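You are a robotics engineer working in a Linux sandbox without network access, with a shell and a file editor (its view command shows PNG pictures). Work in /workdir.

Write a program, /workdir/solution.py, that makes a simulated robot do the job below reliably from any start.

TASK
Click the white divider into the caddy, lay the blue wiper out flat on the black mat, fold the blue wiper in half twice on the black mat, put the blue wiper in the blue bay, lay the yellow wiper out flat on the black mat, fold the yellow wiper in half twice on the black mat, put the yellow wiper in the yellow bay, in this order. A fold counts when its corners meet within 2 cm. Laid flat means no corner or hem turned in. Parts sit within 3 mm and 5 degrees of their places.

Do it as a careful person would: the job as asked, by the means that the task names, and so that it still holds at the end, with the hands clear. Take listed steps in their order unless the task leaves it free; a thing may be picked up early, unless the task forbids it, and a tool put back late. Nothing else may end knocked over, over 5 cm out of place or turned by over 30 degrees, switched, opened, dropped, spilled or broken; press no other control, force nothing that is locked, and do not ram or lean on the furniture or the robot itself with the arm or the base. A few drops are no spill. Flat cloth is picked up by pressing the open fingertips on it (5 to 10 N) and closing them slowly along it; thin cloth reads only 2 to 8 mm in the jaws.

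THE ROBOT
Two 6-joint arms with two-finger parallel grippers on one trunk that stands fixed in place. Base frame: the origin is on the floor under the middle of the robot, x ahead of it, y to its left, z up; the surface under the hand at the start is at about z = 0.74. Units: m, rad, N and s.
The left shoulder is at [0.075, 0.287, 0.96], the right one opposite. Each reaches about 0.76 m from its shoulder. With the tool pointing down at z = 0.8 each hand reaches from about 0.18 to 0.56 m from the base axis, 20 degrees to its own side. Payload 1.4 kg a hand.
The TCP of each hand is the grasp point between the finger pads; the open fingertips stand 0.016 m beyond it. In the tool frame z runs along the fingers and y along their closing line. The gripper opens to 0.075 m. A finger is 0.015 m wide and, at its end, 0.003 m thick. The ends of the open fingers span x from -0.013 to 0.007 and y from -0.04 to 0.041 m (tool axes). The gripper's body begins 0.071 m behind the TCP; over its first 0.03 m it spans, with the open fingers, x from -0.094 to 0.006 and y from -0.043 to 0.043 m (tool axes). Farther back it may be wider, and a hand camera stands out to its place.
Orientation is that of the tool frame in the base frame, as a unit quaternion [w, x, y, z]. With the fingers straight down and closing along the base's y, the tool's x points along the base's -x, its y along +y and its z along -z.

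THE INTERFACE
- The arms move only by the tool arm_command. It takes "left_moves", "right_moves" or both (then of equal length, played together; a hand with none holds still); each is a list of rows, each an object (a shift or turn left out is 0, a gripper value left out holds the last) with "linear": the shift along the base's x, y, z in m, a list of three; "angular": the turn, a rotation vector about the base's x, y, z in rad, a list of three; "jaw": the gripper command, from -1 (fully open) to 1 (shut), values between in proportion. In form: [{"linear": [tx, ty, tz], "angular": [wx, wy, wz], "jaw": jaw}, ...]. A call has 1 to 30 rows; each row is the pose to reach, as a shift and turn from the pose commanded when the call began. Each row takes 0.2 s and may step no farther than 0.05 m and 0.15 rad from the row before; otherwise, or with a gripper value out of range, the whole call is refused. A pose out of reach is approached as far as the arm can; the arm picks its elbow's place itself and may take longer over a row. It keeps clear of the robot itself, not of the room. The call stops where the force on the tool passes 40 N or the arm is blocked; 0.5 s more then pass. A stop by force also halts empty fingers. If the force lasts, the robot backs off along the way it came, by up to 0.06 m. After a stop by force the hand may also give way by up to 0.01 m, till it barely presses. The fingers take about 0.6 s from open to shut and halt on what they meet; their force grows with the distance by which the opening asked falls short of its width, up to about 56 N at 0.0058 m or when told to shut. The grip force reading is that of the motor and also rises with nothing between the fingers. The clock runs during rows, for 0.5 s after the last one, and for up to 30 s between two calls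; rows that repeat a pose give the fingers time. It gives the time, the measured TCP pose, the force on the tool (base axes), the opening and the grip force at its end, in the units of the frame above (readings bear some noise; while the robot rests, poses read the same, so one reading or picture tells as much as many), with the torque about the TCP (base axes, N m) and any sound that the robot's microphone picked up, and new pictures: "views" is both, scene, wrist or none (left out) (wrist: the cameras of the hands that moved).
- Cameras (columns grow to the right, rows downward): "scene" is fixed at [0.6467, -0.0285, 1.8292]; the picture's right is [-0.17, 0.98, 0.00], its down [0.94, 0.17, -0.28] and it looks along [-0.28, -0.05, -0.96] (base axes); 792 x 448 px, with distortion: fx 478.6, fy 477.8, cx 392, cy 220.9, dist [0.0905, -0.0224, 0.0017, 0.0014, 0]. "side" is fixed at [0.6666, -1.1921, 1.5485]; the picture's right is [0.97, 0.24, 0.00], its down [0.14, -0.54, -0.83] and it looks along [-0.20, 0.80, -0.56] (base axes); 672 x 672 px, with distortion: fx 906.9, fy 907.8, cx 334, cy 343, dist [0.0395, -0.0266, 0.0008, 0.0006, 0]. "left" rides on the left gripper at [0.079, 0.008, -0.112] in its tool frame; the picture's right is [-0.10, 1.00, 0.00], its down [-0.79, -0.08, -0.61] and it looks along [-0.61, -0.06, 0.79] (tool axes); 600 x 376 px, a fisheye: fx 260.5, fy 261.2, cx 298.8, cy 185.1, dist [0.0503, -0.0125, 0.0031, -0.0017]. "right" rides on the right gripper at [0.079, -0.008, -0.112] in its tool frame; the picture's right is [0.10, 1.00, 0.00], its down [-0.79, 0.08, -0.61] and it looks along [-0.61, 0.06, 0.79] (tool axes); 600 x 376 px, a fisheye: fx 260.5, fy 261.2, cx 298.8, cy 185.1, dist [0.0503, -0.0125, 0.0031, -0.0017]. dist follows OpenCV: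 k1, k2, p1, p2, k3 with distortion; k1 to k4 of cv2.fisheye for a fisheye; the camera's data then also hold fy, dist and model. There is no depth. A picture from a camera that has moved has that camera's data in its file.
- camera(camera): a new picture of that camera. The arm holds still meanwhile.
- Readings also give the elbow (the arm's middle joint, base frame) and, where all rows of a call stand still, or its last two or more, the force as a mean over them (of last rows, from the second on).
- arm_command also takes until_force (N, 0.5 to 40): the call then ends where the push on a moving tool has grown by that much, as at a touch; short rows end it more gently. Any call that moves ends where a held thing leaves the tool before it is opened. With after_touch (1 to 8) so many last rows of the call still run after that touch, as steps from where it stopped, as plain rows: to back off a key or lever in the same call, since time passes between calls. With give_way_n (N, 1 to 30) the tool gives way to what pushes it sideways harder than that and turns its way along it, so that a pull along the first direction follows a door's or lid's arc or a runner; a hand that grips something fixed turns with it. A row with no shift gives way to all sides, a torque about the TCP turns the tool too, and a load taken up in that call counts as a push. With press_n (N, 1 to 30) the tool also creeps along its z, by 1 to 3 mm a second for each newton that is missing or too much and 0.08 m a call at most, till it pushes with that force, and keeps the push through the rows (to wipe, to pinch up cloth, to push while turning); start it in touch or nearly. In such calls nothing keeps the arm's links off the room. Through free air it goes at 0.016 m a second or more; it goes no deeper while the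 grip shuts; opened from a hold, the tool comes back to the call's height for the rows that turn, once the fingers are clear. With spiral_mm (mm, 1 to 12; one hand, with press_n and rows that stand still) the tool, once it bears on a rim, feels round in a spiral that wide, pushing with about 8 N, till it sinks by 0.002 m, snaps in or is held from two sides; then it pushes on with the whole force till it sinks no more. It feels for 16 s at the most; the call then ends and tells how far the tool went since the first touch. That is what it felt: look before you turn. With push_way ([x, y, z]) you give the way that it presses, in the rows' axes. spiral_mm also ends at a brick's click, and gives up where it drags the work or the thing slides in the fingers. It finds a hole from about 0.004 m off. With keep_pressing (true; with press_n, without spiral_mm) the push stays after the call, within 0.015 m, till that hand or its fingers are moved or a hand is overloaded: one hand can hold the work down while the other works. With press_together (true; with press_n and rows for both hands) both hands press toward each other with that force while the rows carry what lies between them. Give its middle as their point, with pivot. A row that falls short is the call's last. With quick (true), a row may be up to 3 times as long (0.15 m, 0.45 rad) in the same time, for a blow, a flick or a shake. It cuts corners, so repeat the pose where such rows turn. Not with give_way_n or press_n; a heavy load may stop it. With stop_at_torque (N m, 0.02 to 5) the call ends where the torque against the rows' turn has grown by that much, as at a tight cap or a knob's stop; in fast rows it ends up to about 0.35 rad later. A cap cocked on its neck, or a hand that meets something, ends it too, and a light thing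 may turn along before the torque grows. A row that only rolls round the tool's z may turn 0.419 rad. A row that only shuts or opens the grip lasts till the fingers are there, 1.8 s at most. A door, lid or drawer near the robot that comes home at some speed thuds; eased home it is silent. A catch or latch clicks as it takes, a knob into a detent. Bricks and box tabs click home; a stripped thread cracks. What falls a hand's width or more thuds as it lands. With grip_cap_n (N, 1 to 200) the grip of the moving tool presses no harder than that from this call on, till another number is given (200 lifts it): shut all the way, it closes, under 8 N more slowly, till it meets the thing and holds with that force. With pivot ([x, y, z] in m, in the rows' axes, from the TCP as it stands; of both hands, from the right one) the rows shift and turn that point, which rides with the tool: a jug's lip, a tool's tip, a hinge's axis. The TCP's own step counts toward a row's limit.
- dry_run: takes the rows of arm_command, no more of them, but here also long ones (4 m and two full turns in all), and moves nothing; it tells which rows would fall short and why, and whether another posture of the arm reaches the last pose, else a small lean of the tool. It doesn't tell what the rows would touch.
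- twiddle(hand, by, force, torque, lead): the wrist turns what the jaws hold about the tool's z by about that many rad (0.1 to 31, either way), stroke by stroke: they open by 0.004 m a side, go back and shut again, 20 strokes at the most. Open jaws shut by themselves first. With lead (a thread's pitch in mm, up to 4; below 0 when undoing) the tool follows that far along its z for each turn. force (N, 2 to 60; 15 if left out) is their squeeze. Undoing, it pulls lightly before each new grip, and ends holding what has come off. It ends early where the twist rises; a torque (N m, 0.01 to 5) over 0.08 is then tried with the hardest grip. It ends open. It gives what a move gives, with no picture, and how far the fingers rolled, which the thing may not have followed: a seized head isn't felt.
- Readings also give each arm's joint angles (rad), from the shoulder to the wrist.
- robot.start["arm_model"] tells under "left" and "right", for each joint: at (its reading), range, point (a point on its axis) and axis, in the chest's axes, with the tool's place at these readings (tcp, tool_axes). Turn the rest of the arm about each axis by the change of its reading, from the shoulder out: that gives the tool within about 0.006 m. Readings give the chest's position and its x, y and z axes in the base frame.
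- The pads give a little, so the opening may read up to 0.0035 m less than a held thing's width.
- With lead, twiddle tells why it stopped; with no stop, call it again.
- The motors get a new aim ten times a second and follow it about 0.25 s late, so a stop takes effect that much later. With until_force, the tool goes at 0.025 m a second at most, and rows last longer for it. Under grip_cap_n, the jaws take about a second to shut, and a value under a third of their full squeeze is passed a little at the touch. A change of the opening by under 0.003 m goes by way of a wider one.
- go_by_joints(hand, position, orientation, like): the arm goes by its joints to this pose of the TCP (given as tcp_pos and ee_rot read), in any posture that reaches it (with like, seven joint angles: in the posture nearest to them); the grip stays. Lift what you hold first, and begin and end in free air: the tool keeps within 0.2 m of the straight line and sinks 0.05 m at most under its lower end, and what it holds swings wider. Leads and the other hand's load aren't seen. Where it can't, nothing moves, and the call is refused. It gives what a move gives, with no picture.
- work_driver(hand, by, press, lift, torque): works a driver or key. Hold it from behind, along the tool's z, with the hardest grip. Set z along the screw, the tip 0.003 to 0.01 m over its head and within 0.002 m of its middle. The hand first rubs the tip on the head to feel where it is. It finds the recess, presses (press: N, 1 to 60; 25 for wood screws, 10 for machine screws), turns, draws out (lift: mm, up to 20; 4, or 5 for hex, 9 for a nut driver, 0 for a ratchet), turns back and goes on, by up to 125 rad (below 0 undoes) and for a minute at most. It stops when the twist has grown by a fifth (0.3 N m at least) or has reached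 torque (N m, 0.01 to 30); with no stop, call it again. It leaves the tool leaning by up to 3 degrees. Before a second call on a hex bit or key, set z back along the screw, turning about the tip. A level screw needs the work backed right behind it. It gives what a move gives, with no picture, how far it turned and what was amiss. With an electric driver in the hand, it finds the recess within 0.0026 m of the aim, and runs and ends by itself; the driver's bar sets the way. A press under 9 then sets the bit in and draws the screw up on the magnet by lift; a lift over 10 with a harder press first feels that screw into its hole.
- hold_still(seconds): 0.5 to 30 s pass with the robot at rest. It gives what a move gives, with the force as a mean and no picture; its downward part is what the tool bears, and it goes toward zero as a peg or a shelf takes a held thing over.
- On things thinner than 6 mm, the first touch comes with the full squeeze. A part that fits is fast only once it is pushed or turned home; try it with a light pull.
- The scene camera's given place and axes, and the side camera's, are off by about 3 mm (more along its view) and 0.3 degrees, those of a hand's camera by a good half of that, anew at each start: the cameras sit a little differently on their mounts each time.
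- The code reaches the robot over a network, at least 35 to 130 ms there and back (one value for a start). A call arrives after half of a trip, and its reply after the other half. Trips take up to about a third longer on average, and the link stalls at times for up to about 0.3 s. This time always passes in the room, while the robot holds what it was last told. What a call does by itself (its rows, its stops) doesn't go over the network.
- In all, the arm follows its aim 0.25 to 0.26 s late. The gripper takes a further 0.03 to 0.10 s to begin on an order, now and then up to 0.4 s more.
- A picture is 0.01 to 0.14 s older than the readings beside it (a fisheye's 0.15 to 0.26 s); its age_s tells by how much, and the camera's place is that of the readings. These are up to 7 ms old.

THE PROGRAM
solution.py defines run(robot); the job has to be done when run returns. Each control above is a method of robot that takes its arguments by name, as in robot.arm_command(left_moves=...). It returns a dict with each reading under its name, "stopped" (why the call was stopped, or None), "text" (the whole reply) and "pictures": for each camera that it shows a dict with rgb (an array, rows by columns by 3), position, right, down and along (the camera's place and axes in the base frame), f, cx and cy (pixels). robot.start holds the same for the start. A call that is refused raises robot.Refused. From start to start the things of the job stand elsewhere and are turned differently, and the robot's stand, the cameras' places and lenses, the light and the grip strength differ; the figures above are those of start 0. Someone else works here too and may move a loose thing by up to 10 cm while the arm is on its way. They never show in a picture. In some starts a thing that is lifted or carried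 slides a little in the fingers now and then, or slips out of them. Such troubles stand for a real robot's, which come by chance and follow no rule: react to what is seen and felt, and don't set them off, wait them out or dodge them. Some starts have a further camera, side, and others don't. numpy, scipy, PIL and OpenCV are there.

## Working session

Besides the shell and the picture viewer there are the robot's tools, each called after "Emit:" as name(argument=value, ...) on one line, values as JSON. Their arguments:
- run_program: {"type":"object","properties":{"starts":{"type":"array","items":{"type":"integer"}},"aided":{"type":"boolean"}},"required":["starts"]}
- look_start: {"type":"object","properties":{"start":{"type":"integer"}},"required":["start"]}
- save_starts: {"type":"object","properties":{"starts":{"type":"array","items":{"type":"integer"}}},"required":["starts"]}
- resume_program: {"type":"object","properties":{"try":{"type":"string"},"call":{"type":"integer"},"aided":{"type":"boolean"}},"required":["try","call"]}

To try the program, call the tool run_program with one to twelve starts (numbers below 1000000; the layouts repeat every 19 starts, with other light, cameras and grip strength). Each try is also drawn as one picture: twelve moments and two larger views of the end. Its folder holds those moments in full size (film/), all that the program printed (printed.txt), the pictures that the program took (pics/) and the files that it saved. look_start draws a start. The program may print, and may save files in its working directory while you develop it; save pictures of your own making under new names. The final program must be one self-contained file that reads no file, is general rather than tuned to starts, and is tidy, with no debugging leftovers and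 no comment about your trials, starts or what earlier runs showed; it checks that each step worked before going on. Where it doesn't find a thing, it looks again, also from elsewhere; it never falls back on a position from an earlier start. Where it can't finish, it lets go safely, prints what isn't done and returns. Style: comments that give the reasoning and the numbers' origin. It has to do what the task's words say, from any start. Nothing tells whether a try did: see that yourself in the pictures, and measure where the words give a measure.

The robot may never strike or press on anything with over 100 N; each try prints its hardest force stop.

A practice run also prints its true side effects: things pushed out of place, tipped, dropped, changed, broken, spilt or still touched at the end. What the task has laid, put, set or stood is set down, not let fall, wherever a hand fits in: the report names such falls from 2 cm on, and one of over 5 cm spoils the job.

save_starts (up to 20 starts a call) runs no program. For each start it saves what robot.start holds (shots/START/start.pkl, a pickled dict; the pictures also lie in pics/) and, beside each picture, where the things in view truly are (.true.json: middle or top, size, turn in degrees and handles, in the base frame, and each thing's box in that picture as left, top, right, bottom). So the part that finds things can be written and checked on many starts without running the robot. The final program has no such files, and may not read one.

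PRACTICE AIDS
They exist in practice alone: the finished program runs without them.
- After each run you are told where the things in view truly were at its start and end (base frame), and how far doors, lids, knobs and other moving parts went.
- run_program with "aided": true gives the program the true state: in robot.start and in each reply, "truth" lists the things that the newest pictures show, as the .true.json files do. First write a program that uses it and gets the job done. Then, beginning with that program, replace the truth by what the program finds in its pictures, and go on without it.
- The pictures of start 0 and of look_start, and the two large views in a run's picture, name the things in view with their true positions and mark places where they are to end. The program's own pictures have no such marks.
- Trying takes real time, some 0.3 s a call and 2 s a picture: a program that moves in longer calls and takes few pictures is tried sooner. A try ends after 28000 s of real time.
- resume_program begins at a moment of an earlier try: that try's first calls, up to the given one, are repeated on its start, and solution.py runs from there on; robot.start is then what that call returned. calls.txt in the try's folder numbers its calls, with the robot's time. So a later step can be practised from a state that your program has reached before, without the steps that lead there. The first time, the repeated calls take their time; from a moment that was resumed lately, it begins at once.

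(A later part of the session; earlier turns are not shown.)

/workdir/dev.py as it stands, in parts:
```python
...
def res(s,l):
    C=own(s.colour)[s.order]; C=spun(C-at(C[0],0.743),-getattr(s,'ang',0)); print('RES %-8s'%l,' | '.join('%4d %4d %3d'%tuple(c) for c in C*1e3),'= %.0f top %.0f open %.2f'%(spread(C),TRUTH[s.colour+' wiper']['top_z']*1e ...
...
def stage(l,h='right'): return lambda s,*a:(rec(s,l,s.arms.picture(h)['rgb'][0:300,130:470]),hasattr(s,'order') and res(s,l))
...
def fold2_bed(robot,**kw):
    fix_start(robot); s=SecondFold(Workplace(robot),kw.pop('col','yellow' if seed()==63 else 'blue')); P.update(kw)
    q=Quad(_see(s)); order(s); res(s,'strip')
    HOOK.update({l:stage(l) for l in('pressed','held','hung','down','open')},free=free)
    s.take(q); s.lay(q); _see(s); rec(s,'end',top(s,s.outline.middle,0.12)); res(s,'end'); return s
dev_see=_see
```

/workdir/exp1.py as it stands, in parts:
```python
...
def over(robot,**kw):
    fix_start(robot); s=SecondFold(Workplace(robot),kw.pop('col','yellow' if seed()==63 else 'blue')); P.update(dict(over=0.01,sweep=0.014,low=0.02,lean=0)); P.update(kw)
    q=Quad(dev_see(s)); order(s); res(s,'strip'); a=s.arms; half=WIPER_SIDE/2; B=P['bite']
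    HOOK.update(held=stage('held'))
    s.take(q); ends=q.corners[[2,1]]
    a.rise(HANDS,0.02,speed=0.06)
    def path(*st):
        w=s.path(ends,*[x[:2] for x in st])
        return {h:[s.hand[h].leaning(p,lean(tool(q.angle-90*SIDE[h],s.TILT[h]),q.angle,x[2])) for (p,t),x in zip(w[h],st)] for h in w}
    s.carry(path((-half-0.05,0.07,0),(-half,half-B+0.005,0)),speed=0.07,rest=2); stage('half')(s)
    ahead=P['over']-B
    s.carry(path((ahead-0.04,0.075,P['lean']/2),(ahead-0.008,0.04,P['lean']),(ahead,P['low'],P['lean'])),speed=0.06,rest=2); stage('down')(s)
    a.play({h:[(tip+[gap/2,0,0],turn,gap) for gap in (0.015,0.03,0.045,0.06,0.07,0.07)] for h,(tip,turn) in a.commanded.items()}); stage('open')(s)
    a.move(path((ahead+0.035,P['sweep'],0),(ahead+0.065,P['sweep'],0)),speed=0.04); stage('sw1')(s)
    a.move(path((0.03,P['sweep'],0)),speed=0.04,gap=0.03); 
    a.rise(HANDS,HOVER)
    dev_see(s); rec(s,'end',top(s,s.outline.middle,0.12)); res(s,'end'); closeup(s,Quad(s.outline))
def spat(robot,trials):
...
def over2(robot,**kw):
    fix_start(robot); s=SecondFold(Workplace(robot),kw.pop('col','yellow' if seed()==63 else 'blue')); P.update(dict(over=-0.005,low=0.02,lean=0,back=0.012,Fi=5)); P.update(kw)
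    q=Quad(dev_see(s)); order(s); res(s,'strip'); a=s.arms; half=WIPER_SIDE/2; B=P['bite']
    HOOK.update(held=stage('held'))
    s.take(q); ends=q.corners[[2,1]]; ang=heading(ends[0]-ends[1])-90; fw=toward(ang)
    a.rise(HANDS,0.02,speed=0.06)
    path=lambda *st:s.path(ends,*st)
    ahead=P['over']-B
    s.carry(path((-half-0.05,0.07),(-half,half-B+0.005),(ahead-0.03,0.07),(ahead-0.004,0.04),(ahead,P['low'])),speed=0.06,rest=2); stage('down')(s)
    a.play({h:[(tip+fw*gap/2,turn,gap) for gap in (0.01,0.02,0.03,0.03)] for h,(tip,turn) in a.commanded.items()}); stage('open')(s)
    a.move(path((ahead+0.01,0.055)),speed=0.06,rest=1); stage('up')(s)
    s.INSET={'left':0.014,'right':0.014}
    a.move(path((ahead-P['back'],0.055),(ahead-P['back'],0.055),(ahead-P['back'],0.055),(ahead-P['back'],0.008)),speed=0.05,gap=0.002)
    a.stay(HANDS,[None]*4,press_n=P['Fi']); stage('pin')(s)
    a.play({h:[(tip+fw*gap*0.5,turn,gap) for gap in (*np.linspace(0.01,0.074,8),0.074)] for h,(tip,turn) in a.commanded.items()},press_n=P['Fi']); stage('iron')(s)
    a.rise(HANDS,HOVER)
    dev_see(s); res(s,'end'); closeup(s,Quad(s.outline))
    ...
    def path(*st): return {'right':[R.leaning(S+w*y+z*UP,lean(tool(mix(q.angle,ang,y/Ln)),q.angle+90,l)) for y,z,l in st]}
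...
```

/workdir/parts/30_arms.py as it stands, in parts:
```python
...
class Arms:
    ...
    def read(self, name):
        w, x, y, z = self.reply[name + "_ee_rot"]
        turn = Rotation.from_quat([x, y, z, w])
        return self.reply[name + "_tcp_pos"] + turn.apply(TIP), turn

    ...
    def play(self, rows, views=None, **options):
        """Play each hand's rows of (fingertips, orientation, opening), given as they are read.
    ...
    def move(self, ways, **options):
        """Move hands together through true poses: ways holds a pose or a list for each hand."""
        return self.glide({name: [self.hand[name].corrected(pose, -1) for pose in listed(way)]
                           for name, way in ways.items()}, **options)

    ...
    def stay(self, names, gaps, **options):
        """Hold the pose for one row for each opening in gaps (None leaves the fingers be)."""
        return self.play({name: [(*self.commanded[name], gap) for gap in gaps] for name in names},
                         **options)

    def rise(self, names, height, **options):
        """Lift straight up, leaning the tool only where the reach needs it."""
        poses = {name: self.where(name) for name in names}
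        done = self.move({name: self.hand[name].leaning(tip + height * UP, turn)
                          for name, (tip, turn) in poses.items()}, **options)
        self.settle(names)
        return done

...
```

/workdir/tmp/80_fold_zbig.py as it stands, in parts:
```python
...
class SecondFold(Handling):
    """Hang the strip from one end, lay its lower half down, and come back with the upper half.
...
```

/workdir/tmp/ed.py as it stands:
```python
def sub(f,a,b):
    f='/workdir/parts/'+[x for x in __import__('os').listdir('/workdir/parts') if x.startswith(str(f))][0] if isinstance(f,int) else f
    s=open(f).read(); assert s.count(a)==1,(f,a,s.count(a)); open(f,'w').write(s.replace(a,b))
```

View /workdir/tmp/a.png

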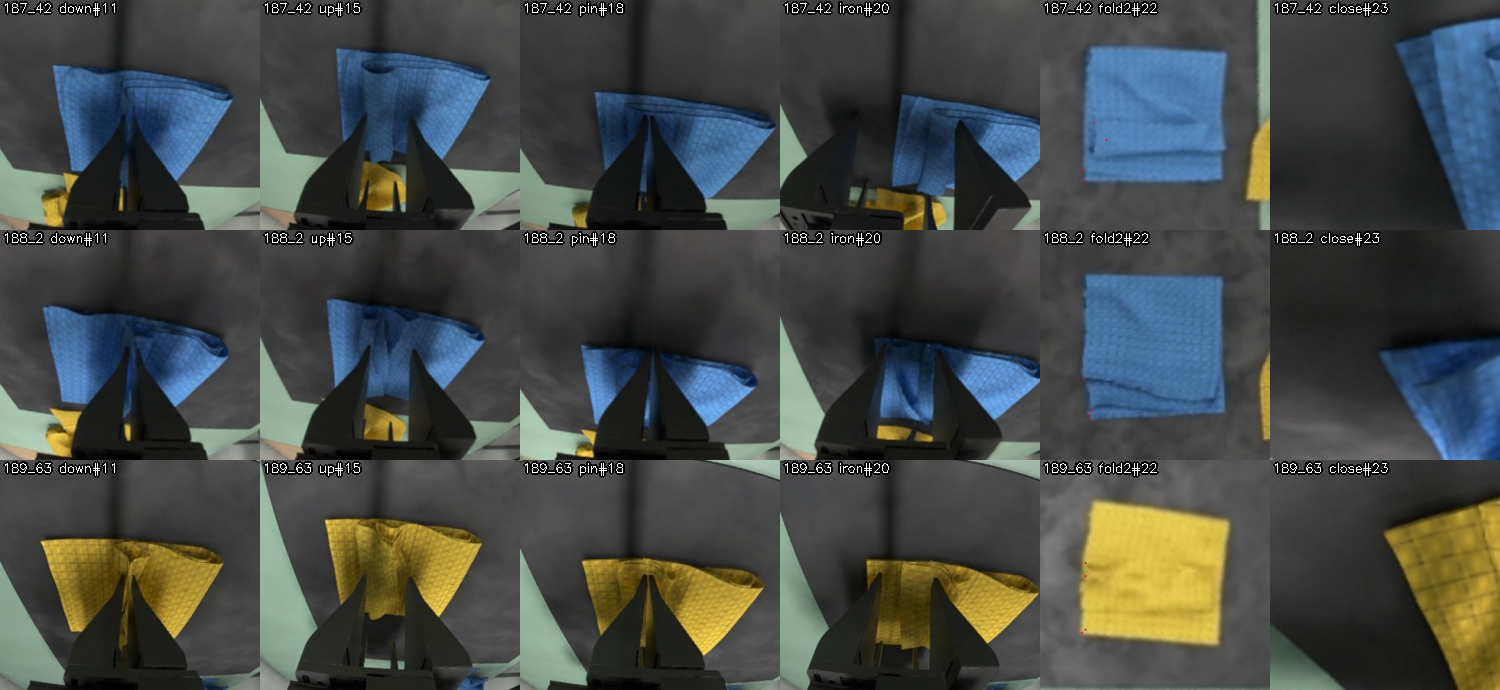

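```bash
cd /workdir && python3 - <<'E'
s=open('exp1.py').read()
a=s.index("    a.move(path((ahead-P['back'],0.055),"); b=s.index("    a.rise(HANDS,HOVER)\n    dev_see(s); res(s,'end'); closeup")
s=s[:a]+"""    for x in P['pins']:
        a.move(path((ahead+x,0.055),(ahead+x,0.055),(ahead+x,0.055),(ahead+x,0.008)),speed=0.05,gap=0.002)
        a.stay(HANDS,[None]*4,press_n=P['Fi']); stage('pin')(s)
        a.play({h:[(tip+fw*gap*0.5,turn,gap) for gap in (*np.linspace(0.01,0.074,8),0.074)] for h,(tip,turn) in a.commanded.items()},press_n=P['Fi']); stage('iron')(s)
        a.rise(HANDS,0.05)
"""+s[b:].replace("    a.rise(HANDS,HOVER)\n","",1)
open('exp1.py','w').write(s)
E
cat > solution.py <<'E'
import sys; sys.path.insert(0,'/workdir')
from exp1 import *
@guard
def run(robot): over2(robot,over=-0.016,pins=(-0.014,0.022))
E
```

```text
(no output)
```

Emit:
resume_program(try="159_start42", call=78, aided=true)

```text
start 42: the program ran to its end; ended at 308 s after 33 calls; force stops 3, the hardest at 40 N; side effects: wiper blue is still touched; picture: runs/190_start42/film.png
truly, at the start (base frame, m): white divider middle [0.428, -0.382, 0.771], turned -3.0 degrees; blue wiper middle [0.319, 0.212, 0.76], its own corners [[0.259, 0.302, 0.741], [0.279, 0.21, 0.741], [0.308, 0.121, 0.741], [0.396, 0.278, 0.743]], 29% lying open; black mat top [0.47, -0.14, 0.743], turned -90.0 degrees; blue bay top [0.356, -0.51, 0.744], turned -90.0 degrees; yellow wiper middle [0.588, 0.162, 0.758], its own corners [[0.612, 0.222, 0.743], [0.636, 0.136, 0.741], [0.6, 0.046, 0.745], [0.488, 0.24, 0.741]], 32% lying open; yellow bay top [0.544, -0.51, 0.744], turned -90.0 degrees; wiper caddy middle [0.45, -0.51, 0.758], turned -90.0 degrees
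truly, at the end (base frame, m): white divider middle [0.45, -0.51, 0.775], turned -90.0 degrees; blue wiper middle [0.564, -0.054, 0.748], its own corners [[0.633, -0.119, 0.744], [0.602, -0.101, 0.763], [0.605, -0.117, 0.756], [0.623, -0.122, 0.744]], 24% lying open; black mat top [0.47, -0.14, 0.743], turned -90.0 degrees; blue bay top [0.356, -0.51, 0.744], turned -90.0 degrees; yellow wiper middle [0.588, 0.162, 0.758], its own corners [[0.612, 0.222, 0.743], [0.636, 0.136, 0.741], [0.6, 0.046, 0.745], [0.488, 0.24, 0.741]], 32% lying open; yellow bay top [0.544, -0.51, 0.744], turned -90.0 degrees; folded blue t-shirt middle [0.452, 0.751, 0.769], turned -89.0 degrees; folded blue t-shirt middle [0.46, 0.742, 0.749], turned -91.0 degrees
```

Emit:
resume_program(try="160_start2", call=102, aided=true)

```text
start 2: the program ran to its end; ended at 368 s after 29 calls; force stops 0; side effects: none; picture: runs/191_start2/film.png
truly, at the start (base frame, m): white divider middle [0.424, -0.333, 0.771], turned 2.0 degrees; blue wiper middle [0.321, 0.248, 0.762], its own corners [[0.276, 0.338, 0.741], [0.282, 0.236, 0.741], [0.331, 0.142, 0.741], [0.39, 0.315, 0.743]], 30% lying open; black mat top [0.47, -0.09, 0.743], turned -90.0 degrees; blue bay top [0.356, -0.46, 0.744], turned -90.0 degrees; yellow wiper middle [0.576, 0.195, 0.758], its own corners [[0.566, 0.26, 0.741], [0.625, 0.181, 0.741], [0.621, 0.081, 0.744], [0.458, 0.233, 0.741]], 33% lying open; yellow bay top [0.544, -0.46, 0.744], turned -90.0 degrees; wiper caddy middle [0.45, -0.46, 0.758], turned -90.0 degrees
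truly, at the end (base frame, m): white divider middle [0.45, -0.46, 0.775], turned -90.0 degrees; blue wiper middle [0.559, -0.039, 0.748], its own corners [[0.632, -0.102, 0.744], [0.606, -0.112, 0.762], [0.624, -0.104, 0.765], [0.628, -0.105, 0.747]], 26% lying open; black mat top [0.47, -0.09, 0.743], turned -90.0 degrees; blue bay top [0.356, -0.46, 0.744], turned -90.0 degrees; yellow wiper middle [0.576, 0.195, 0.758], its own corners [[0.566, 0.26, 0.741], [0.625, 0.181, 0.741], [0.621, 0.081, 0.744], [0.458, 0.233, 0.741]], 33% lying open; yellow bay top [0.544, -0.46, 0.744], turned -90.0 degrees; folded blue t-shirt middle [0.452, 0.801, 0.769], turned -89.0 degrees; wiper caddy middle [0.45, -0.46, 0.758], turned -90.0 degrees
```

Emit:
resume_program(try="158_start63", call=75, aided=true)

```text
start 63: the program ran to its end; ended at 288 s after 29 calls; force stops 0; side effects: none; picture: runs/192_start63/film.png
truly, at the start (base frame, m): white divider middle [0.374, -0.18, 0.771], turned 0.0 degrees; blue wiper middle [0.258, 0.406, 0.758], its own corners [[0.194, 0.498, 0.741], [0.236, 0.398, 0.741], [0.264, 0.302, 0.741], [0.332, 0.482, 0.743]], 32% lying open; black mat top [0.42, 0.06, 0.743], turned -90.0 degrees; blue bay top [0.306, -0.31, 0.744], turned -90.0 degrees; yellow wiper middle [0.522, 0.423, 0.757], its own corners [[0.493, 0.494, 0.741], [0.582, 0.436, 0.741], [0.597, 0.344, 0.741], [0.404, 0.427, 0.741]], 34% lying open; yellow bay top [0.494, -0.31, 0.744], turned -90.0 degrees; wiper caddy middle [0.4, -0.31, 0.758], turned -90.0 degrees
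truly, at the end (base frame, m): white divider middle [0.4, -0.31, 0.775], turned -90.0 degrees; blue wiper middle [0.258, 0.406, 0.758], its own corners [[0.194, 0.498, 0.741], [0.236, 0.398, 0.741], [0.264, 0.302, 0.741], [0.333, 0.481, 0.743]], 32% lying open; black mat top [0.42, 0.06, 0.743], turned -90.0 degrees; blue bay top [0.306, -0.31, 0.744], turned -90.0 degrees; yellow wiper middle [0.555, -0.004, 0.748], its own corners [[0.604, -0.078, 0.746], [0.596, -0.08, 0.754], [0.598, -0.081, 0.767], [0.602, -0.074, 0.744]], 26% lying open; yellow bay top [0.494, -0.31, 0.744], turned -90.0 degrees; wiper caddy middle [0.4, -0.31, 0.758], turned -90.0 degrees
```

```bash
cd /workdir && ./res 190 191 192 | grep -v 'strip\|open  \|pin'; python3 an.py runs 190,191,192 'up|pin|iron|fold2|close' 220
```

```text
190_start42
RES held        0    0   3 |   12   -1   1 | -225   12   7 | -224   27   2 = 239 top 31 open 0.43
RES down        0    0   3 |   12   -1   1 |  -48    8  28 |  -48   23  23 = 69 top 51 open 0.24
RES up          0    0   3 |   11   -1   1 |  -24    1  13 |  -30   19  16 = 49 top 22 open 0.24
RES iron        0    0   2 |   10    1   1 |  -21    3   9 |  -23   19  10 = 39 top 28 open 0.24
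RES iron        0    0   2 |    9    3   1 |  -20    4   7 |  -20   19  11 = 35 top 27 open 0.24
RES end         0    0   1 |   10    3   1 |  -18    4  13 |  -21   20  20 = 41 top 28 open 0.24
191_start2
RES held        0    0   2 |    6    2   1 | -234   15   8 | -235   13  12 = 242 top 30 open 0.42
RES down        0    0   2 |    6    2   1 |  -60    6  21 |  -60    4  25 = 71 top 44 open 0.26
RES up          0    0   3 |    5    2   1 |  -41    1  20 |  -40    5  23 = 51 top 23 open 0.26
RES iron        0    0   4 |    3    4   1 |  -30   -9  19 |   -8   -1  21 = 40 top 27 open 0.25
RES iron        0    0   4 |    4    4   1 |  -21   -6  19 |   -4    2  21 = 32 top 21 open 0.25
RES end         0    0   4 |    4    3   1 |  -22   -7  19 |   -4    1  22 = 33 top 22 open 0.26
192_start63
RES held        0    0   8 |   -2    3   4 | -234   21  10 | -232   24  32 = 236 top 32 open 0.42
RES down        0    0   7 |   -1    3   4 |  -63    8  26 |  -61   12  48 = 76 top 48 open 0.24
RES up          0    0   8 |   -1    3   4 |  -52    5  31 |  -41    5  41 = 59 top 41 open 0.25
RES iron        0    0   3 |   -3    3   1 |  -17    4  23 |  -10   -1  12 = 27 top 31 open 0.24
RES iron        0    0   2 |   -2    4   1 |   -1   -1  11 |   -8   -1   3 = 11 top 24 open 0.24
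RES end         0    0   3 |   -2    4   1 |   -6   -3  24 |   -8   -2  11 = 24 top 25 open 0.26
00:04:18
00:04:19
```

View /workdir/tmp/a.png

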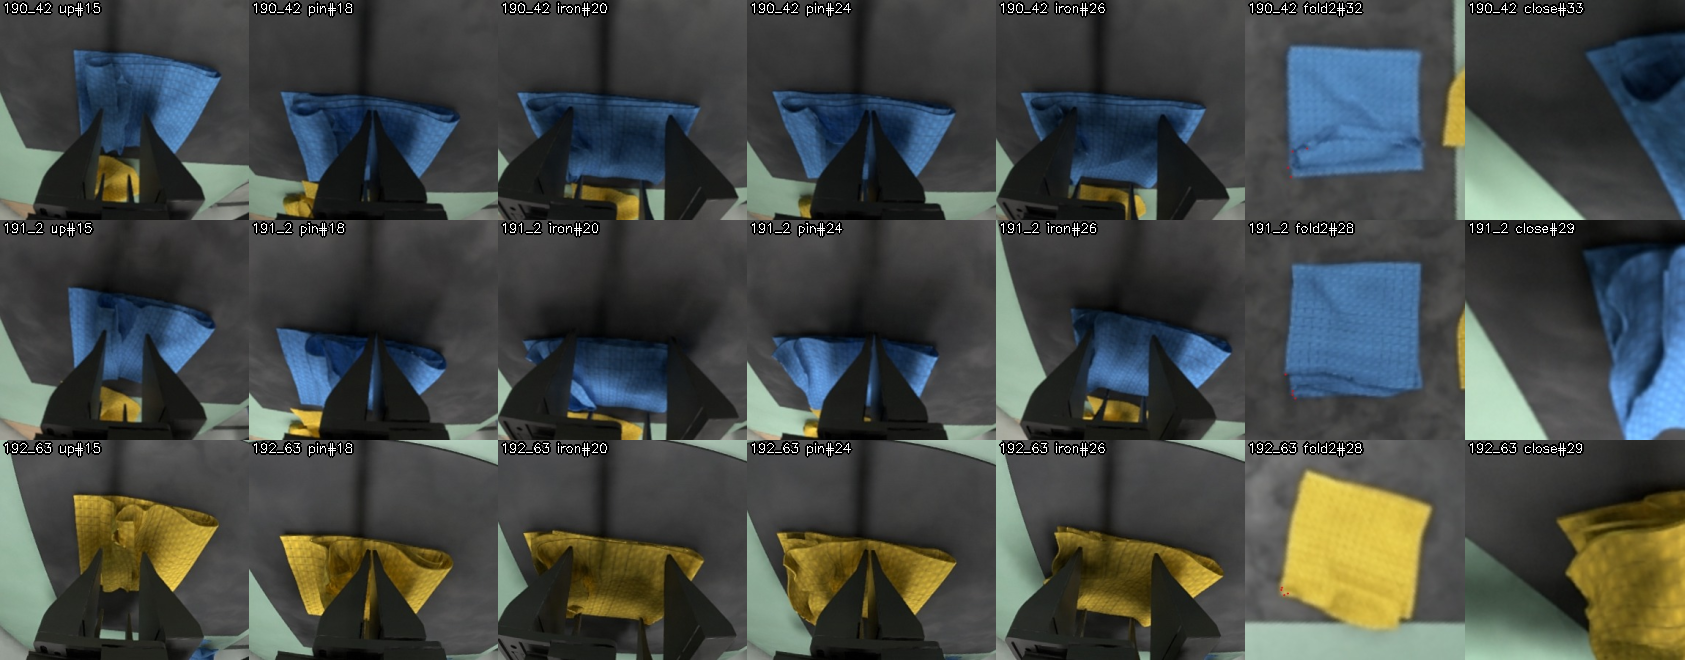

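```bash
cd /workdir && python3 - <<'E'
import sys; sys.path.insert(0,'tmp')
from ed import sub
sub(80,"(above - 0.03, drop + 0.03), (-0.06, drop + 0.025)),","(above - 0.03, drop + 0.03), (-0.1, drop + 0.025)),")
sub(80,"(-0.02, drop - 0.005), (0.05, drop - 0.035), (half + 0.015,","(-0.08, drop - 0.005), (-0.02, drop - 0.04), (0.04, drop - 0.06), (half + 0.015,")
E
cat > solution.py <<'E'
import sys; sys.path.insert(0,'/workdir')
from exp1 import *
@guard
def run(robot): SecondFold.INSET['right']=0.018; fold2_bed(robot,bite=0.043,over=0.02)
E
```

```text
(no output)
```

Emit:
resume_program(try="159_start42", call=78, aided=true)

```text
start 42: the program ran to its end; ended at 298 s after 20 calls; force stops 0; side effects: none; picture: runs/193_start42/film.png
truly, at the start (base frame, m): white divider middle [0.428, -0.382, 0.771], turned -3.0 degrees; blue wiper middle [0.319, 0.212, 0.76], its own corners [[0.259, 0.302, 0.741], [0.279, 0.21, 0.741], [0.308, 0.121, 0.741], [0.396, 0.278, 0.743]], 29% lying open; black mat top [0.47, -0.14, 0.743], turned -90.0 degrees; blue bay top [0.356, -0.51, 0.744], turned -90.0 degrees; yellow wiper middle [0.588, 0.162, 0.758], its own corners [[0.612, 0.222, 0.743], [0.636, 0.136, 0.741], [0.6, 0.046, 0.745], [0.488, 0.24, 0.741]], 32% lying open; yellow bay top [0.544, -0.51, 0.744], turned -90.0 degrees; wiper caddy middle [0.45, -0.51, 0.758], turned -90.0 degrees
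truly, at the end (base frame, m): white divider middle [0.45, -0.51, 0.775], turned -90.0 degrees; blue wiper middle [0.38, -0.062, 0.75], its own corners [[0.31, -0.122, 0.744], [0.314, -0.113, 0.757], [0.312, -0.12, 0.746], [0.337, -0.129, 0.756]], 25% lying open; black mat top [0.47, -0.14, 0.743], turned -90.0 degrees; blue bay top [0.356, -0.51, 0.744], turned -90.0 degrees; yellow wiper middle [0.588, 0.162, 0.758], its own corners [[0.612, 0.222, 0.743], [0.636, 0.136, 0.741], [0.6, 0.046, 0.745], [0.488, 0.24, 0.741]], 32% lying open; yellow bay top [0.544, -0.51, 0.744], turned -90.0 degrees; wiper caddy middle [0.45, -0.51, 0.758], turned -90.0 degrees; folded blue t-shirt middle [0.452, 0.751, 0.769], turned -89.0 degrees; folded blue t-shirt middle [0.46, 0.742, 0.749], turned -91.0 degrees
```

Emit:
resume_program(try="160_start2", call=102, aided=true)

```text
start 2: the program ran to its end; ended at 363 s after 20 calls; force stops 0; side effects: none; picture: runs/194_start2/film.png
truly, at the start (base frame, m): white divider middle [0.424, -0.333, 0.771], turned 2.0 degrees; blue wiper middle [0.321, 0.248, 0.762], its own corners [[0.276, 0.338, 0.741], [0.282, 0.236, 0.741], [0.331, 0.142, 0.741], [0.39, 0.315, 0.743]], 30% lying open; black mat top [0.47, -0.09, 0.743], turned -90.0 degrees; blue bay top [0.356, -0.46, 0.744], turned -90.0 degrees; yellow wiper middle [0.576, 0.195, 0.758], its own corners [[0.566, 0.26, 0.741], [0.625, 0.181, 0.741], [0.621, 0.081, 0.744], [0.458, 0.233, 0.741]], 33% lying open; yellow bay top [0.544, -0.46, 0.744], turned -90.0 degrees; wiper caddy middle [0.45, -0.46, 0.758], turned -90.0 degrees
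truly, at the end (base frame, m): white divider middle [0.45, -0.46, 0.775], turned -90.0 degrees; blue wiper middle [0.375, -0.031, 0.75], its own corners [[0.309, -0.092, 0.744], [0.313, -0.08, 0.746], [0.306, -0.092, 0.744], [0.325, -0.105, 0.745]], 25% lying open; black mat top [0.47, -0.09, 0.743], turned -90.0 degrees; blue bay top [0.356, -0.46, 0.744], turned -90.0 degrees; yellow wiper middle [0.576, 0.195, 0.758], its own corners [[0.566, 0.26, 0.741], [0.625, 0.181, 0.741], [0.621, 0.081, 0.744], [0.458, 0.233, 0.741]], 33% lying open; yellow bay top [0.544, -0.46, 0.744], turned -90.0 degrees; wiper caddy middle [0.45, -0.46, 0.758], turned -90.0 degrees; folded blue t-shirt middle [0.452, 0.801, 0.769], turned -89.0 degrees
```

Emit:
resume_program(try="158_start63", call=75, aided=true)

```text
start 63: the program ran to its end; ended at 282 s after 20 calls; force stops 0; side effects: none; picture: runs/195_start63/film.png
truly, at the start (base frame, m): white divider middle [0.374, -0.18, 0.771], turned 0.0 degrees; blue wiper middle [0.258, 0.406, 0.758], its own corners [[0.194, 0.498, 0.741], [0.236, 0.398, 0.741], [0.264, 0.302, 0.741], [0.332, 0.482, 0.743]], 32% lying open; black mat top [0.42, 0.06, 0.743], turned -90.0 degrees; blue bay top [0.306, -0.31, 0.744], turned -90.0 degrees; yellow wiper middle [0.522, 0.423, 0.757], its own corners [[0.493, 0.494, 0.741], [0.582, 0.436, 0.741], [0.597, 0.344, 0.741], [0.404, 0.427, 0.741]], 34% lying open; yellow bay top [0.494, -0.31, 0.744], turned -90.0 degrees; wiper caddy middle [0.4, -0.31, 0.758], turned -90.0 degrees
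truly, at the end (base frame, m): white divider middle [0.4, -0.31, 0.775], turned -90.0 degrees; blue wiper middle [0.258, 0.406, 0.758], its own corners [[0.194, 0.498, 0.741], [0.236, 0.398, 0.741], [0.264, 0.302, 0.741], [0.333, 0.481, 0.743]], 32% lying open; black mat top [0.42, 0.06, 0.743], turned -90.0 degrees; blue bay top [0.306, -0.31, 0.744], turned -90.0 degrees; yellow wiper middle [0.37, 0.018, 0.752], its own corners [[0.322, -0.079, 0.744], [0.301, -0.063, 0.744], [0.399, 0.036, 0.763], [0.288, -0.009, 0.744]], 30% lying open; yellow bay top [0.494, -0.31, 0.744], turned -90.0 degrees; wiper caddy middle [0.4, -0.31, 0.758], turned -90.0 degrees
```

```bash
cd /workdir && ./res 193 194 195 | grep -v 'pressed\|open  \|down'; python3 an.py runs 193,194,195 'pressed|held|hung|free_r|down|end' 220
```

```text
193_start42
RES strip       0    0   3 |   11   -1   1 | -278    6   1 | -273    7   2 = 290 top 12 open 0.51
RES held        0    0   3 |   12   -1   1 | -239    8  13 | -238   17  14 = 252 top 27 open 0.47
RES hung        0    0  25 |   -4    9   2 |    4    1 273 |    5   11 273 = 272 top 288 open 0.05
RES free        0    0  13 |  -28    6   1 |  137   -1 114 |  138    9 115 = 203 top 129 open 0.31
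RES   seen [-29.   6. -11.]
RES end         0    0  13 |  -27    7   1 |  -25    9   3 |  -23   16  14 = 30 top 29 open 0.25
194_start2
RES strip       0    0   2 |    6    3   1 | -279    8   1 | -284    7   6 = 290 top 10 open 0.50
RES held        0    0   3 |    7    3   1 | -247   16   3 | -247    9   8 = 255 top 21 open 0.45
RES hung        0    0  23 |  -13   12  10 |   -4    5 267 |   -4    0 271 = 261 top 285 open 0.05
RES free        0    0   3 |  -16   12   2 |  146    2  97 |  146   -4 101 = 192 top 116 open 0.30
RES   seen [-16.  16.  -1.]
RES end         0    0   2 |  -16   12   1 |  -12   24   3 |  -19   12   1 = 28 top 27 open 0.25
195_start63
RES strip       0    0   7 |   -2    4   4 | -288   13   1 | -283   13   3 = 288 top 12 open 0.51
RES held        0    0   8 |   -2    3   4 | -247   12  14 | -248   17  29 = 250 top 29 open 0.44
RES hung        0    0  19 |   24   68   1 |  -33  121 174 |  -23   24 291 = 297 top 291 open 0.10
RES free        0    0   1 |  -30   71   1 |  131  107  12 |  146   24 130 = 224 top 130 open 0.36
RES   seen [-0.  3.  1.]
RES end         0    0   1 |  -34   70   1 |   77  114  20 |  -21   16   1 = 141 top 28 open 0.30
00:10:57
00:10:57
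```

View /workdir/tmp/a.png

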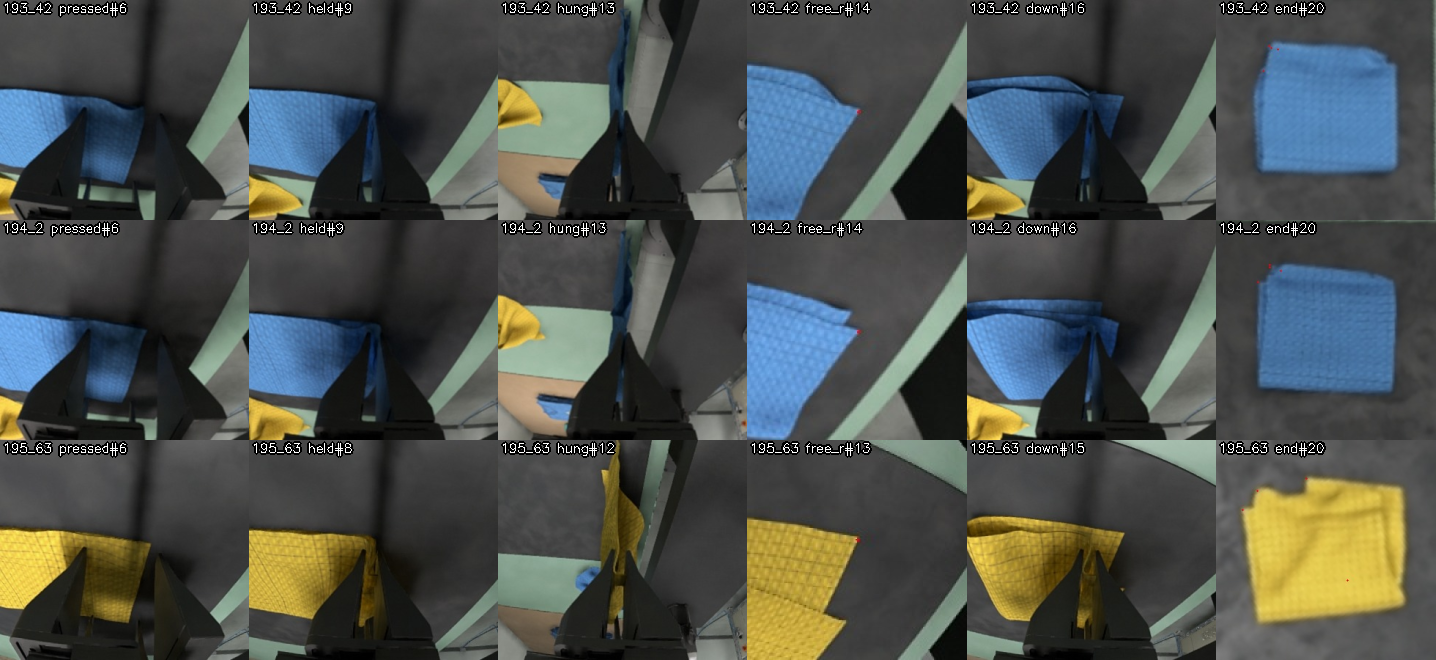

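```bash
cd /workdir; wc -l parts/*; cat build.py; cat solution.py; cat dev.py
```

```text
  132 parts/10_geometry.py
   98 parts/20_landmarks.py
  328 parts/30_arms.py
  187 parts/40_bench.py
  202 parts/50_divider.py
  133 parts/60_outline.py
  174 parts/70_handling.py
  165 parts/75_flat.py
  129 parts/80_fold.py
  144 parts/85_stow.py
 1692 total
"""Concatenate the parts into a self-contained solution.py."""
import glob,re,sys
s=''.join(open(f).read() for f in sorted(glob.glob('/workdir/parts/*.py')))
s=''.join(l for l in s.splitlines(True) if not re.match(r'\s*(print\("TEST|DEBUG\()',l))
s=re.sub(r'\n{4,}','\n\n\n',s).rstrip()+'\n'
open('/workdir/solution.py','w').write(s); compile(s,'s','exec'); print(len(s.splitlines()),'lines; long:',sum(len(l)>100 for l in s.splitlines()))
import sys; sys.path.insert(0,'/workdir')
from exp1 import *
@guard
def run(robot): SecondFold.INSET['right']=0.018; fold2_bed(robot,bite=0.043,over=0.02)
"""Development layer: loads the parts, logs to log.txt, keeps the truth."""
import glob, time, os, re, builtins, pickle, traceback
for _f in sorted(glob.glob('/workdir/parts/*.py')): exec(compile(open(_f).read(),_f,'exec'))
A=np.array
np.set_printoptions(suppress=True,linewidth=200,precision=4)
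_log=None
def print(*a):
    global _log
    if _log is None: _log=open('log.txt','w')
    builtins.print(*a,file=_log,flush=True)
TRUTH={}
class Spy:
    def __init__(s,robot): s.r=robot; s.start=robot.start; s.Refused=robot.Refused; s.n=0; s.t=robot.start.get('t',0); s.keep(robot.start)
    def keep(s,r):
        for x in r.get('truth',[]): TRUTH[x['name']]=x
    def __getattr__(s,name):
        def f(**kw):
            t0=time.time(); r=getattr(s.r,name)(**kw); s.n+=1; s.keep(r)
            if name=='arm_command':
                who='/'.join(x.name for x in traceback.extract_stack()[:-1] if x.name not in('play','g','<module>','_run_code','_run_module_as_main','run','move'))[-26:]
                o=''
                for h in HANDS:
                    if h+'_moves' in kw: o+=' | %s %s F%s gap %.1f g%.0f'%(h[0],r[h+'_tcp_pos'],r.get(h+'_mean force',r[h+'_force']),r[h+'_finger_gap']*1e3,r[h+'_grasp_force'])
                print('#%d %s t%.0f(+%.1f)'%(s.n,who,r['t'],r['t']-s.t)+o); s.t=r['t']
                for l in r['text'].split('\n'):
                    if not l.startswith(('t:','left_','right_','chest','left joints','right joints','stops so far')): print('      >>',l[:170])
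            return r
        return f
_learn=Hand.learn
def learn(s,tip,turn,e,sp):
    g=s.error(tip,turn); _learn(s,tip,turn,e,sp); n=s.error(tip,turn)
    print('   look',s.name[0],np.degrees(n[:3]).round(1),(n[3:]*1e3).round(1),'change',np.degrees(n[:3]-g[:3]).round(1),((n-g)[3:]*1e3).round(1),'sd %.1f'%(np.sqrt(np.diag(sp)[3:].max())*1e3))
Hand.learn=learn
def guard(f):
    def g(robot):
        try: f(Spy(robot))
        except Exception: print(traceback.format_exc()); builtins.print('EXC')
    return g
def seed(): return int(re.search(r'start(\d+)',os.getcwd()).group(1))
def own(name): return A(TRUTH[name+' wiper']['own_corners'])
def show(n):
    t=TRUTH.get(n+' wiper')
    if t: print('   TRUTH',n,t['own_corners'],t['lies_open'],t['top_z'])
_n=[0]
def save(im,label=''):
    im=np.ascontiguousarray(np.clip(im,0,255).astype(np.uint8)); cv2.putText(im,label,(4,im.shape[0]-6),0,0.45,(255,255,255),1)
    _n[0]+=1; cv2.imwrite('s%03d.png'%_n[0],im[:,:,::-1]); print('SNAP',_n[0],label)
import json
def d_mask(f,name):
    v=(f[...,2]-f[...,0])/(f[...,2]+f[...,0]+20); return v>0.25 if name=='blue' else v<-0.38
def runno(): return int(re.search(r'(\d+)_start',os.getcwd()).group(1))
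def must(ok):
    if not ok: raise Trouble('short')
def fix_start(robot):
    if 'arm_model' not in robot.start: robot.start['arm_model']=pickle.load(open('/workdir/shots/%d/start.pkl'%(seed()%19),'rb'))['arm_model']
def spread(C): return max(norm(A(p)-q) for p in C for q in C)*1e3
HOOK={}
def DEBUG(what,s,*a):
    if what in HOOK: HOOK[what](s,*a)
LAST=[None]; _ov=Workplace.overview
def ov(s): LAST[0]=_ov(s); return LAST[0]
Workplace.overview=ov
def rec(s,label,im=None,**kw):
    t=TRUTH.get('%s wiper'%s.colour); _n[0]+=1; d=dict(i=_n[0],l=label,col=s.colour,call=s.arms.robot.n,t=s.arms.reply['t'],gap=[s.arms.gap(h) for h in HANDS],sq=[s.arms.squeeze(h) for h in HANDS],**kw)
    if t: d.update(C=A(t['own_corners'])+s.bench.mat-TRUTH['black mat']['top'],open=t['lies_open'],top=t['top_z'])
    if im is not None: d['im']='p%03d.jpg'%_n[0]; cv2.imwrite(d['im'],np.clip(im,0,255).astype(np.uint8)[...,::-1],[1,92])
    with open('rec.jsonl','a') as f: f.write(json.dumps(d,default=lambda x:np.round(x,4).tolist())+'\n')
    print('REC',_n[0],label)
def keep(s,c,label):
    pickle.dump((dict(c,rgb=np.clip(c['rgb'],0,255).astype(np.uint8)),dict(TRUTH),s.bench.__dict__),open('k%03d_%s_%s.pkl'%(_n[0],s.colour,label),'wb'))
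def top(s,m=None,r=0.25,px=300):
    m=s.bench.mat+[0,0.03+0.15*(s.outline is not None and s.outline.middle[1]>s.bench.mat[1]+0.2),0] if m is None else m
    v=TopView(LAST[0],m-r,m+r,0.746,2*r/px); im=np.clip(v.rgb,0,255).astype(np.uint8)
    if s.colour+' wiper' in TRUTH:
        for p in own(s.colour)+s.bench.mat-TRUTH['black mat']['top']: cv2.circle(im,tuple(np.round(v.cell(p)).astype(int)),1,(255,0,0),-1)
    return im
_see=Handling.see
def see(s):
    o=_see(s)
    if isinstance(s,(LayFlat,ShakeOut)): q=Quad(o); rec(s,'see',top(s),share=o.share,sides=q.sides,blunt=q.bluntness,wav=q.waviness,Q=q.corners); keep(s,LAST[0],'see')
    return o
Handling.see=see
def quadrec(l,r): return lambda s,q:(rec(s,l,top(s,q.middle,r),share=s.outline.share,sides=q.sides,blunt=q.bluntness,wav=q.waviness,Q=q.corners,angle=q.angle),keep(s,LAST[0],l))
def wrist(l,h='right',crop=np.s_[20:320,130:470]): return lambda s,*a:rec(s,l,s.arms.picture(h)['rgb'][crop]*1.3,tip=s.arms.where(h)[0])
def closeup(s,q):
    quadrec('fold2',0.12)(s,q); a=s.arms; k=q.corners[1]; yaw=q.angle+65
    a.travel({'right':s.hand['right'].pose(at(k+toward(yaw)*0.06,MAT_Z+0.035),yaw,30)},gap=OPEN,views='wrist'); c=a.look('right'); x,y=np.clip(project(c,k),70,[530,300]).astype(int)
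    rec(s,'close',cv2.resize(c['rgb'][y-70:y+70,x-70:x+70]*1.3,None,fx=2,fy=2),Q=q.corners); keep(s,c,'close')
def tips(s,c,h): rec(s,'tips_'+h[0],c['rgb'][40:300,120:480]*1.3,tip=c['hand'][0]); h=='right' and keep(s,c,'tips')
_pp={}
def _scooped(s,G):
    for h in G:
        if s.arms.gap(h)<0.0008 or isinstance(s,Stow): rec(s,'scoop_'+h[0],s.arms.picture(h)['rgb'][40:260,190:410]*1.3)
HOOK.update(flat=quadrec('flat',0.19),fold1=quadrec('fold1',0.17),strip=quadrec('strip',0.17),fold2=closeup,tips=tips,ruck=wrist('ruck'),held=lambda s,q:rec(s,'held'),hung2=wrist('hung2'),scooped=_scooped,
    wall=wrist('wall'),stow=lambda s,c,oh:rec(s,'stow',top(s,s.bay+[0,0.15,0],0.28),oh=oh,bay=s.bay))
HOOK['in']=wrist('in')
whole=run
def watch(s,l,target=None):
    """picture from the right hand (and truth)"""
    c=s.arms.picture('right'); im=c['rgb']
    if target is not None:
        x,y=np.clip(project(c,target),110,[490,266]).astype(int); im=im[y-110:y+110,x-110:x+110]
    rec(s,l,im); res(s,l)
def res(s,l):
    C=own(s.colour)[s.order]; C=spun(C-at(C[0],0.743),-getattr(s,'ang',0)); print('RES %-8s'%l,' | '.join('%4d %4d %3d'%tuple(c) for c in C*1e3),'= %.0f top %.0f open %.2f'%(spread(C),TRUTH[s.colour+' wiper']['top_z']*1e3-743,TRUTH[s.colour+' wiper']['lies_open']))
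def order(s):
    C=own(s.colour); i=np.argsort(-C[:,0]); f,n=i[:2],i[2:]; s.order=[*f[np.argsort(-C[f,2])],*n[np.argsort(C[n,2])]]

def stage(l,h='right'): return lambda s,*a:(rec(s,l,s.arms.picture(h)['rgb'][0:300,130:470]),hasattr(s,'order') and res(s,l))
def free(s,cam,h,c):
    x,y=np.clip(project(cam,c),80,[520,296]).astype(int); im=cam['rgb'].copy(); cv2.circle(im,tuple(project(cam,c).round().astype(int)),1,(255,0,0),-1); rec(s,'free_'+h[0],im[y-80:y+80,x-80:x+80],corner=c); keep(s,cam,'free_'+h[0])
    if h=='right' and hasattr(s,'order'): res(s,'free'); print('RES   seen',((c-own(s.colour)[s.order[0]]-s.bench.mat+TRUTH['black mat']['top'])*1e3).round())
def fold2_bed(robot,**kw):
    fix_start(robot); s=SecondFold(Workplace(robot),kw.pop('col','yellow' if seed()==63 else 'blue')); P.update(kw)
    q=Quad(_see(s)); order(s); res(s,'strip')
    HOOK.update({l:stage(l) for l in('pressed','held','hung','down','open')},free=free)
    s.take(q); s.lay(q); _see(s); rec(s,'end',top(s,s.outline.middle,0.12)); res(s,'end'); return s
dev_see=_see
```

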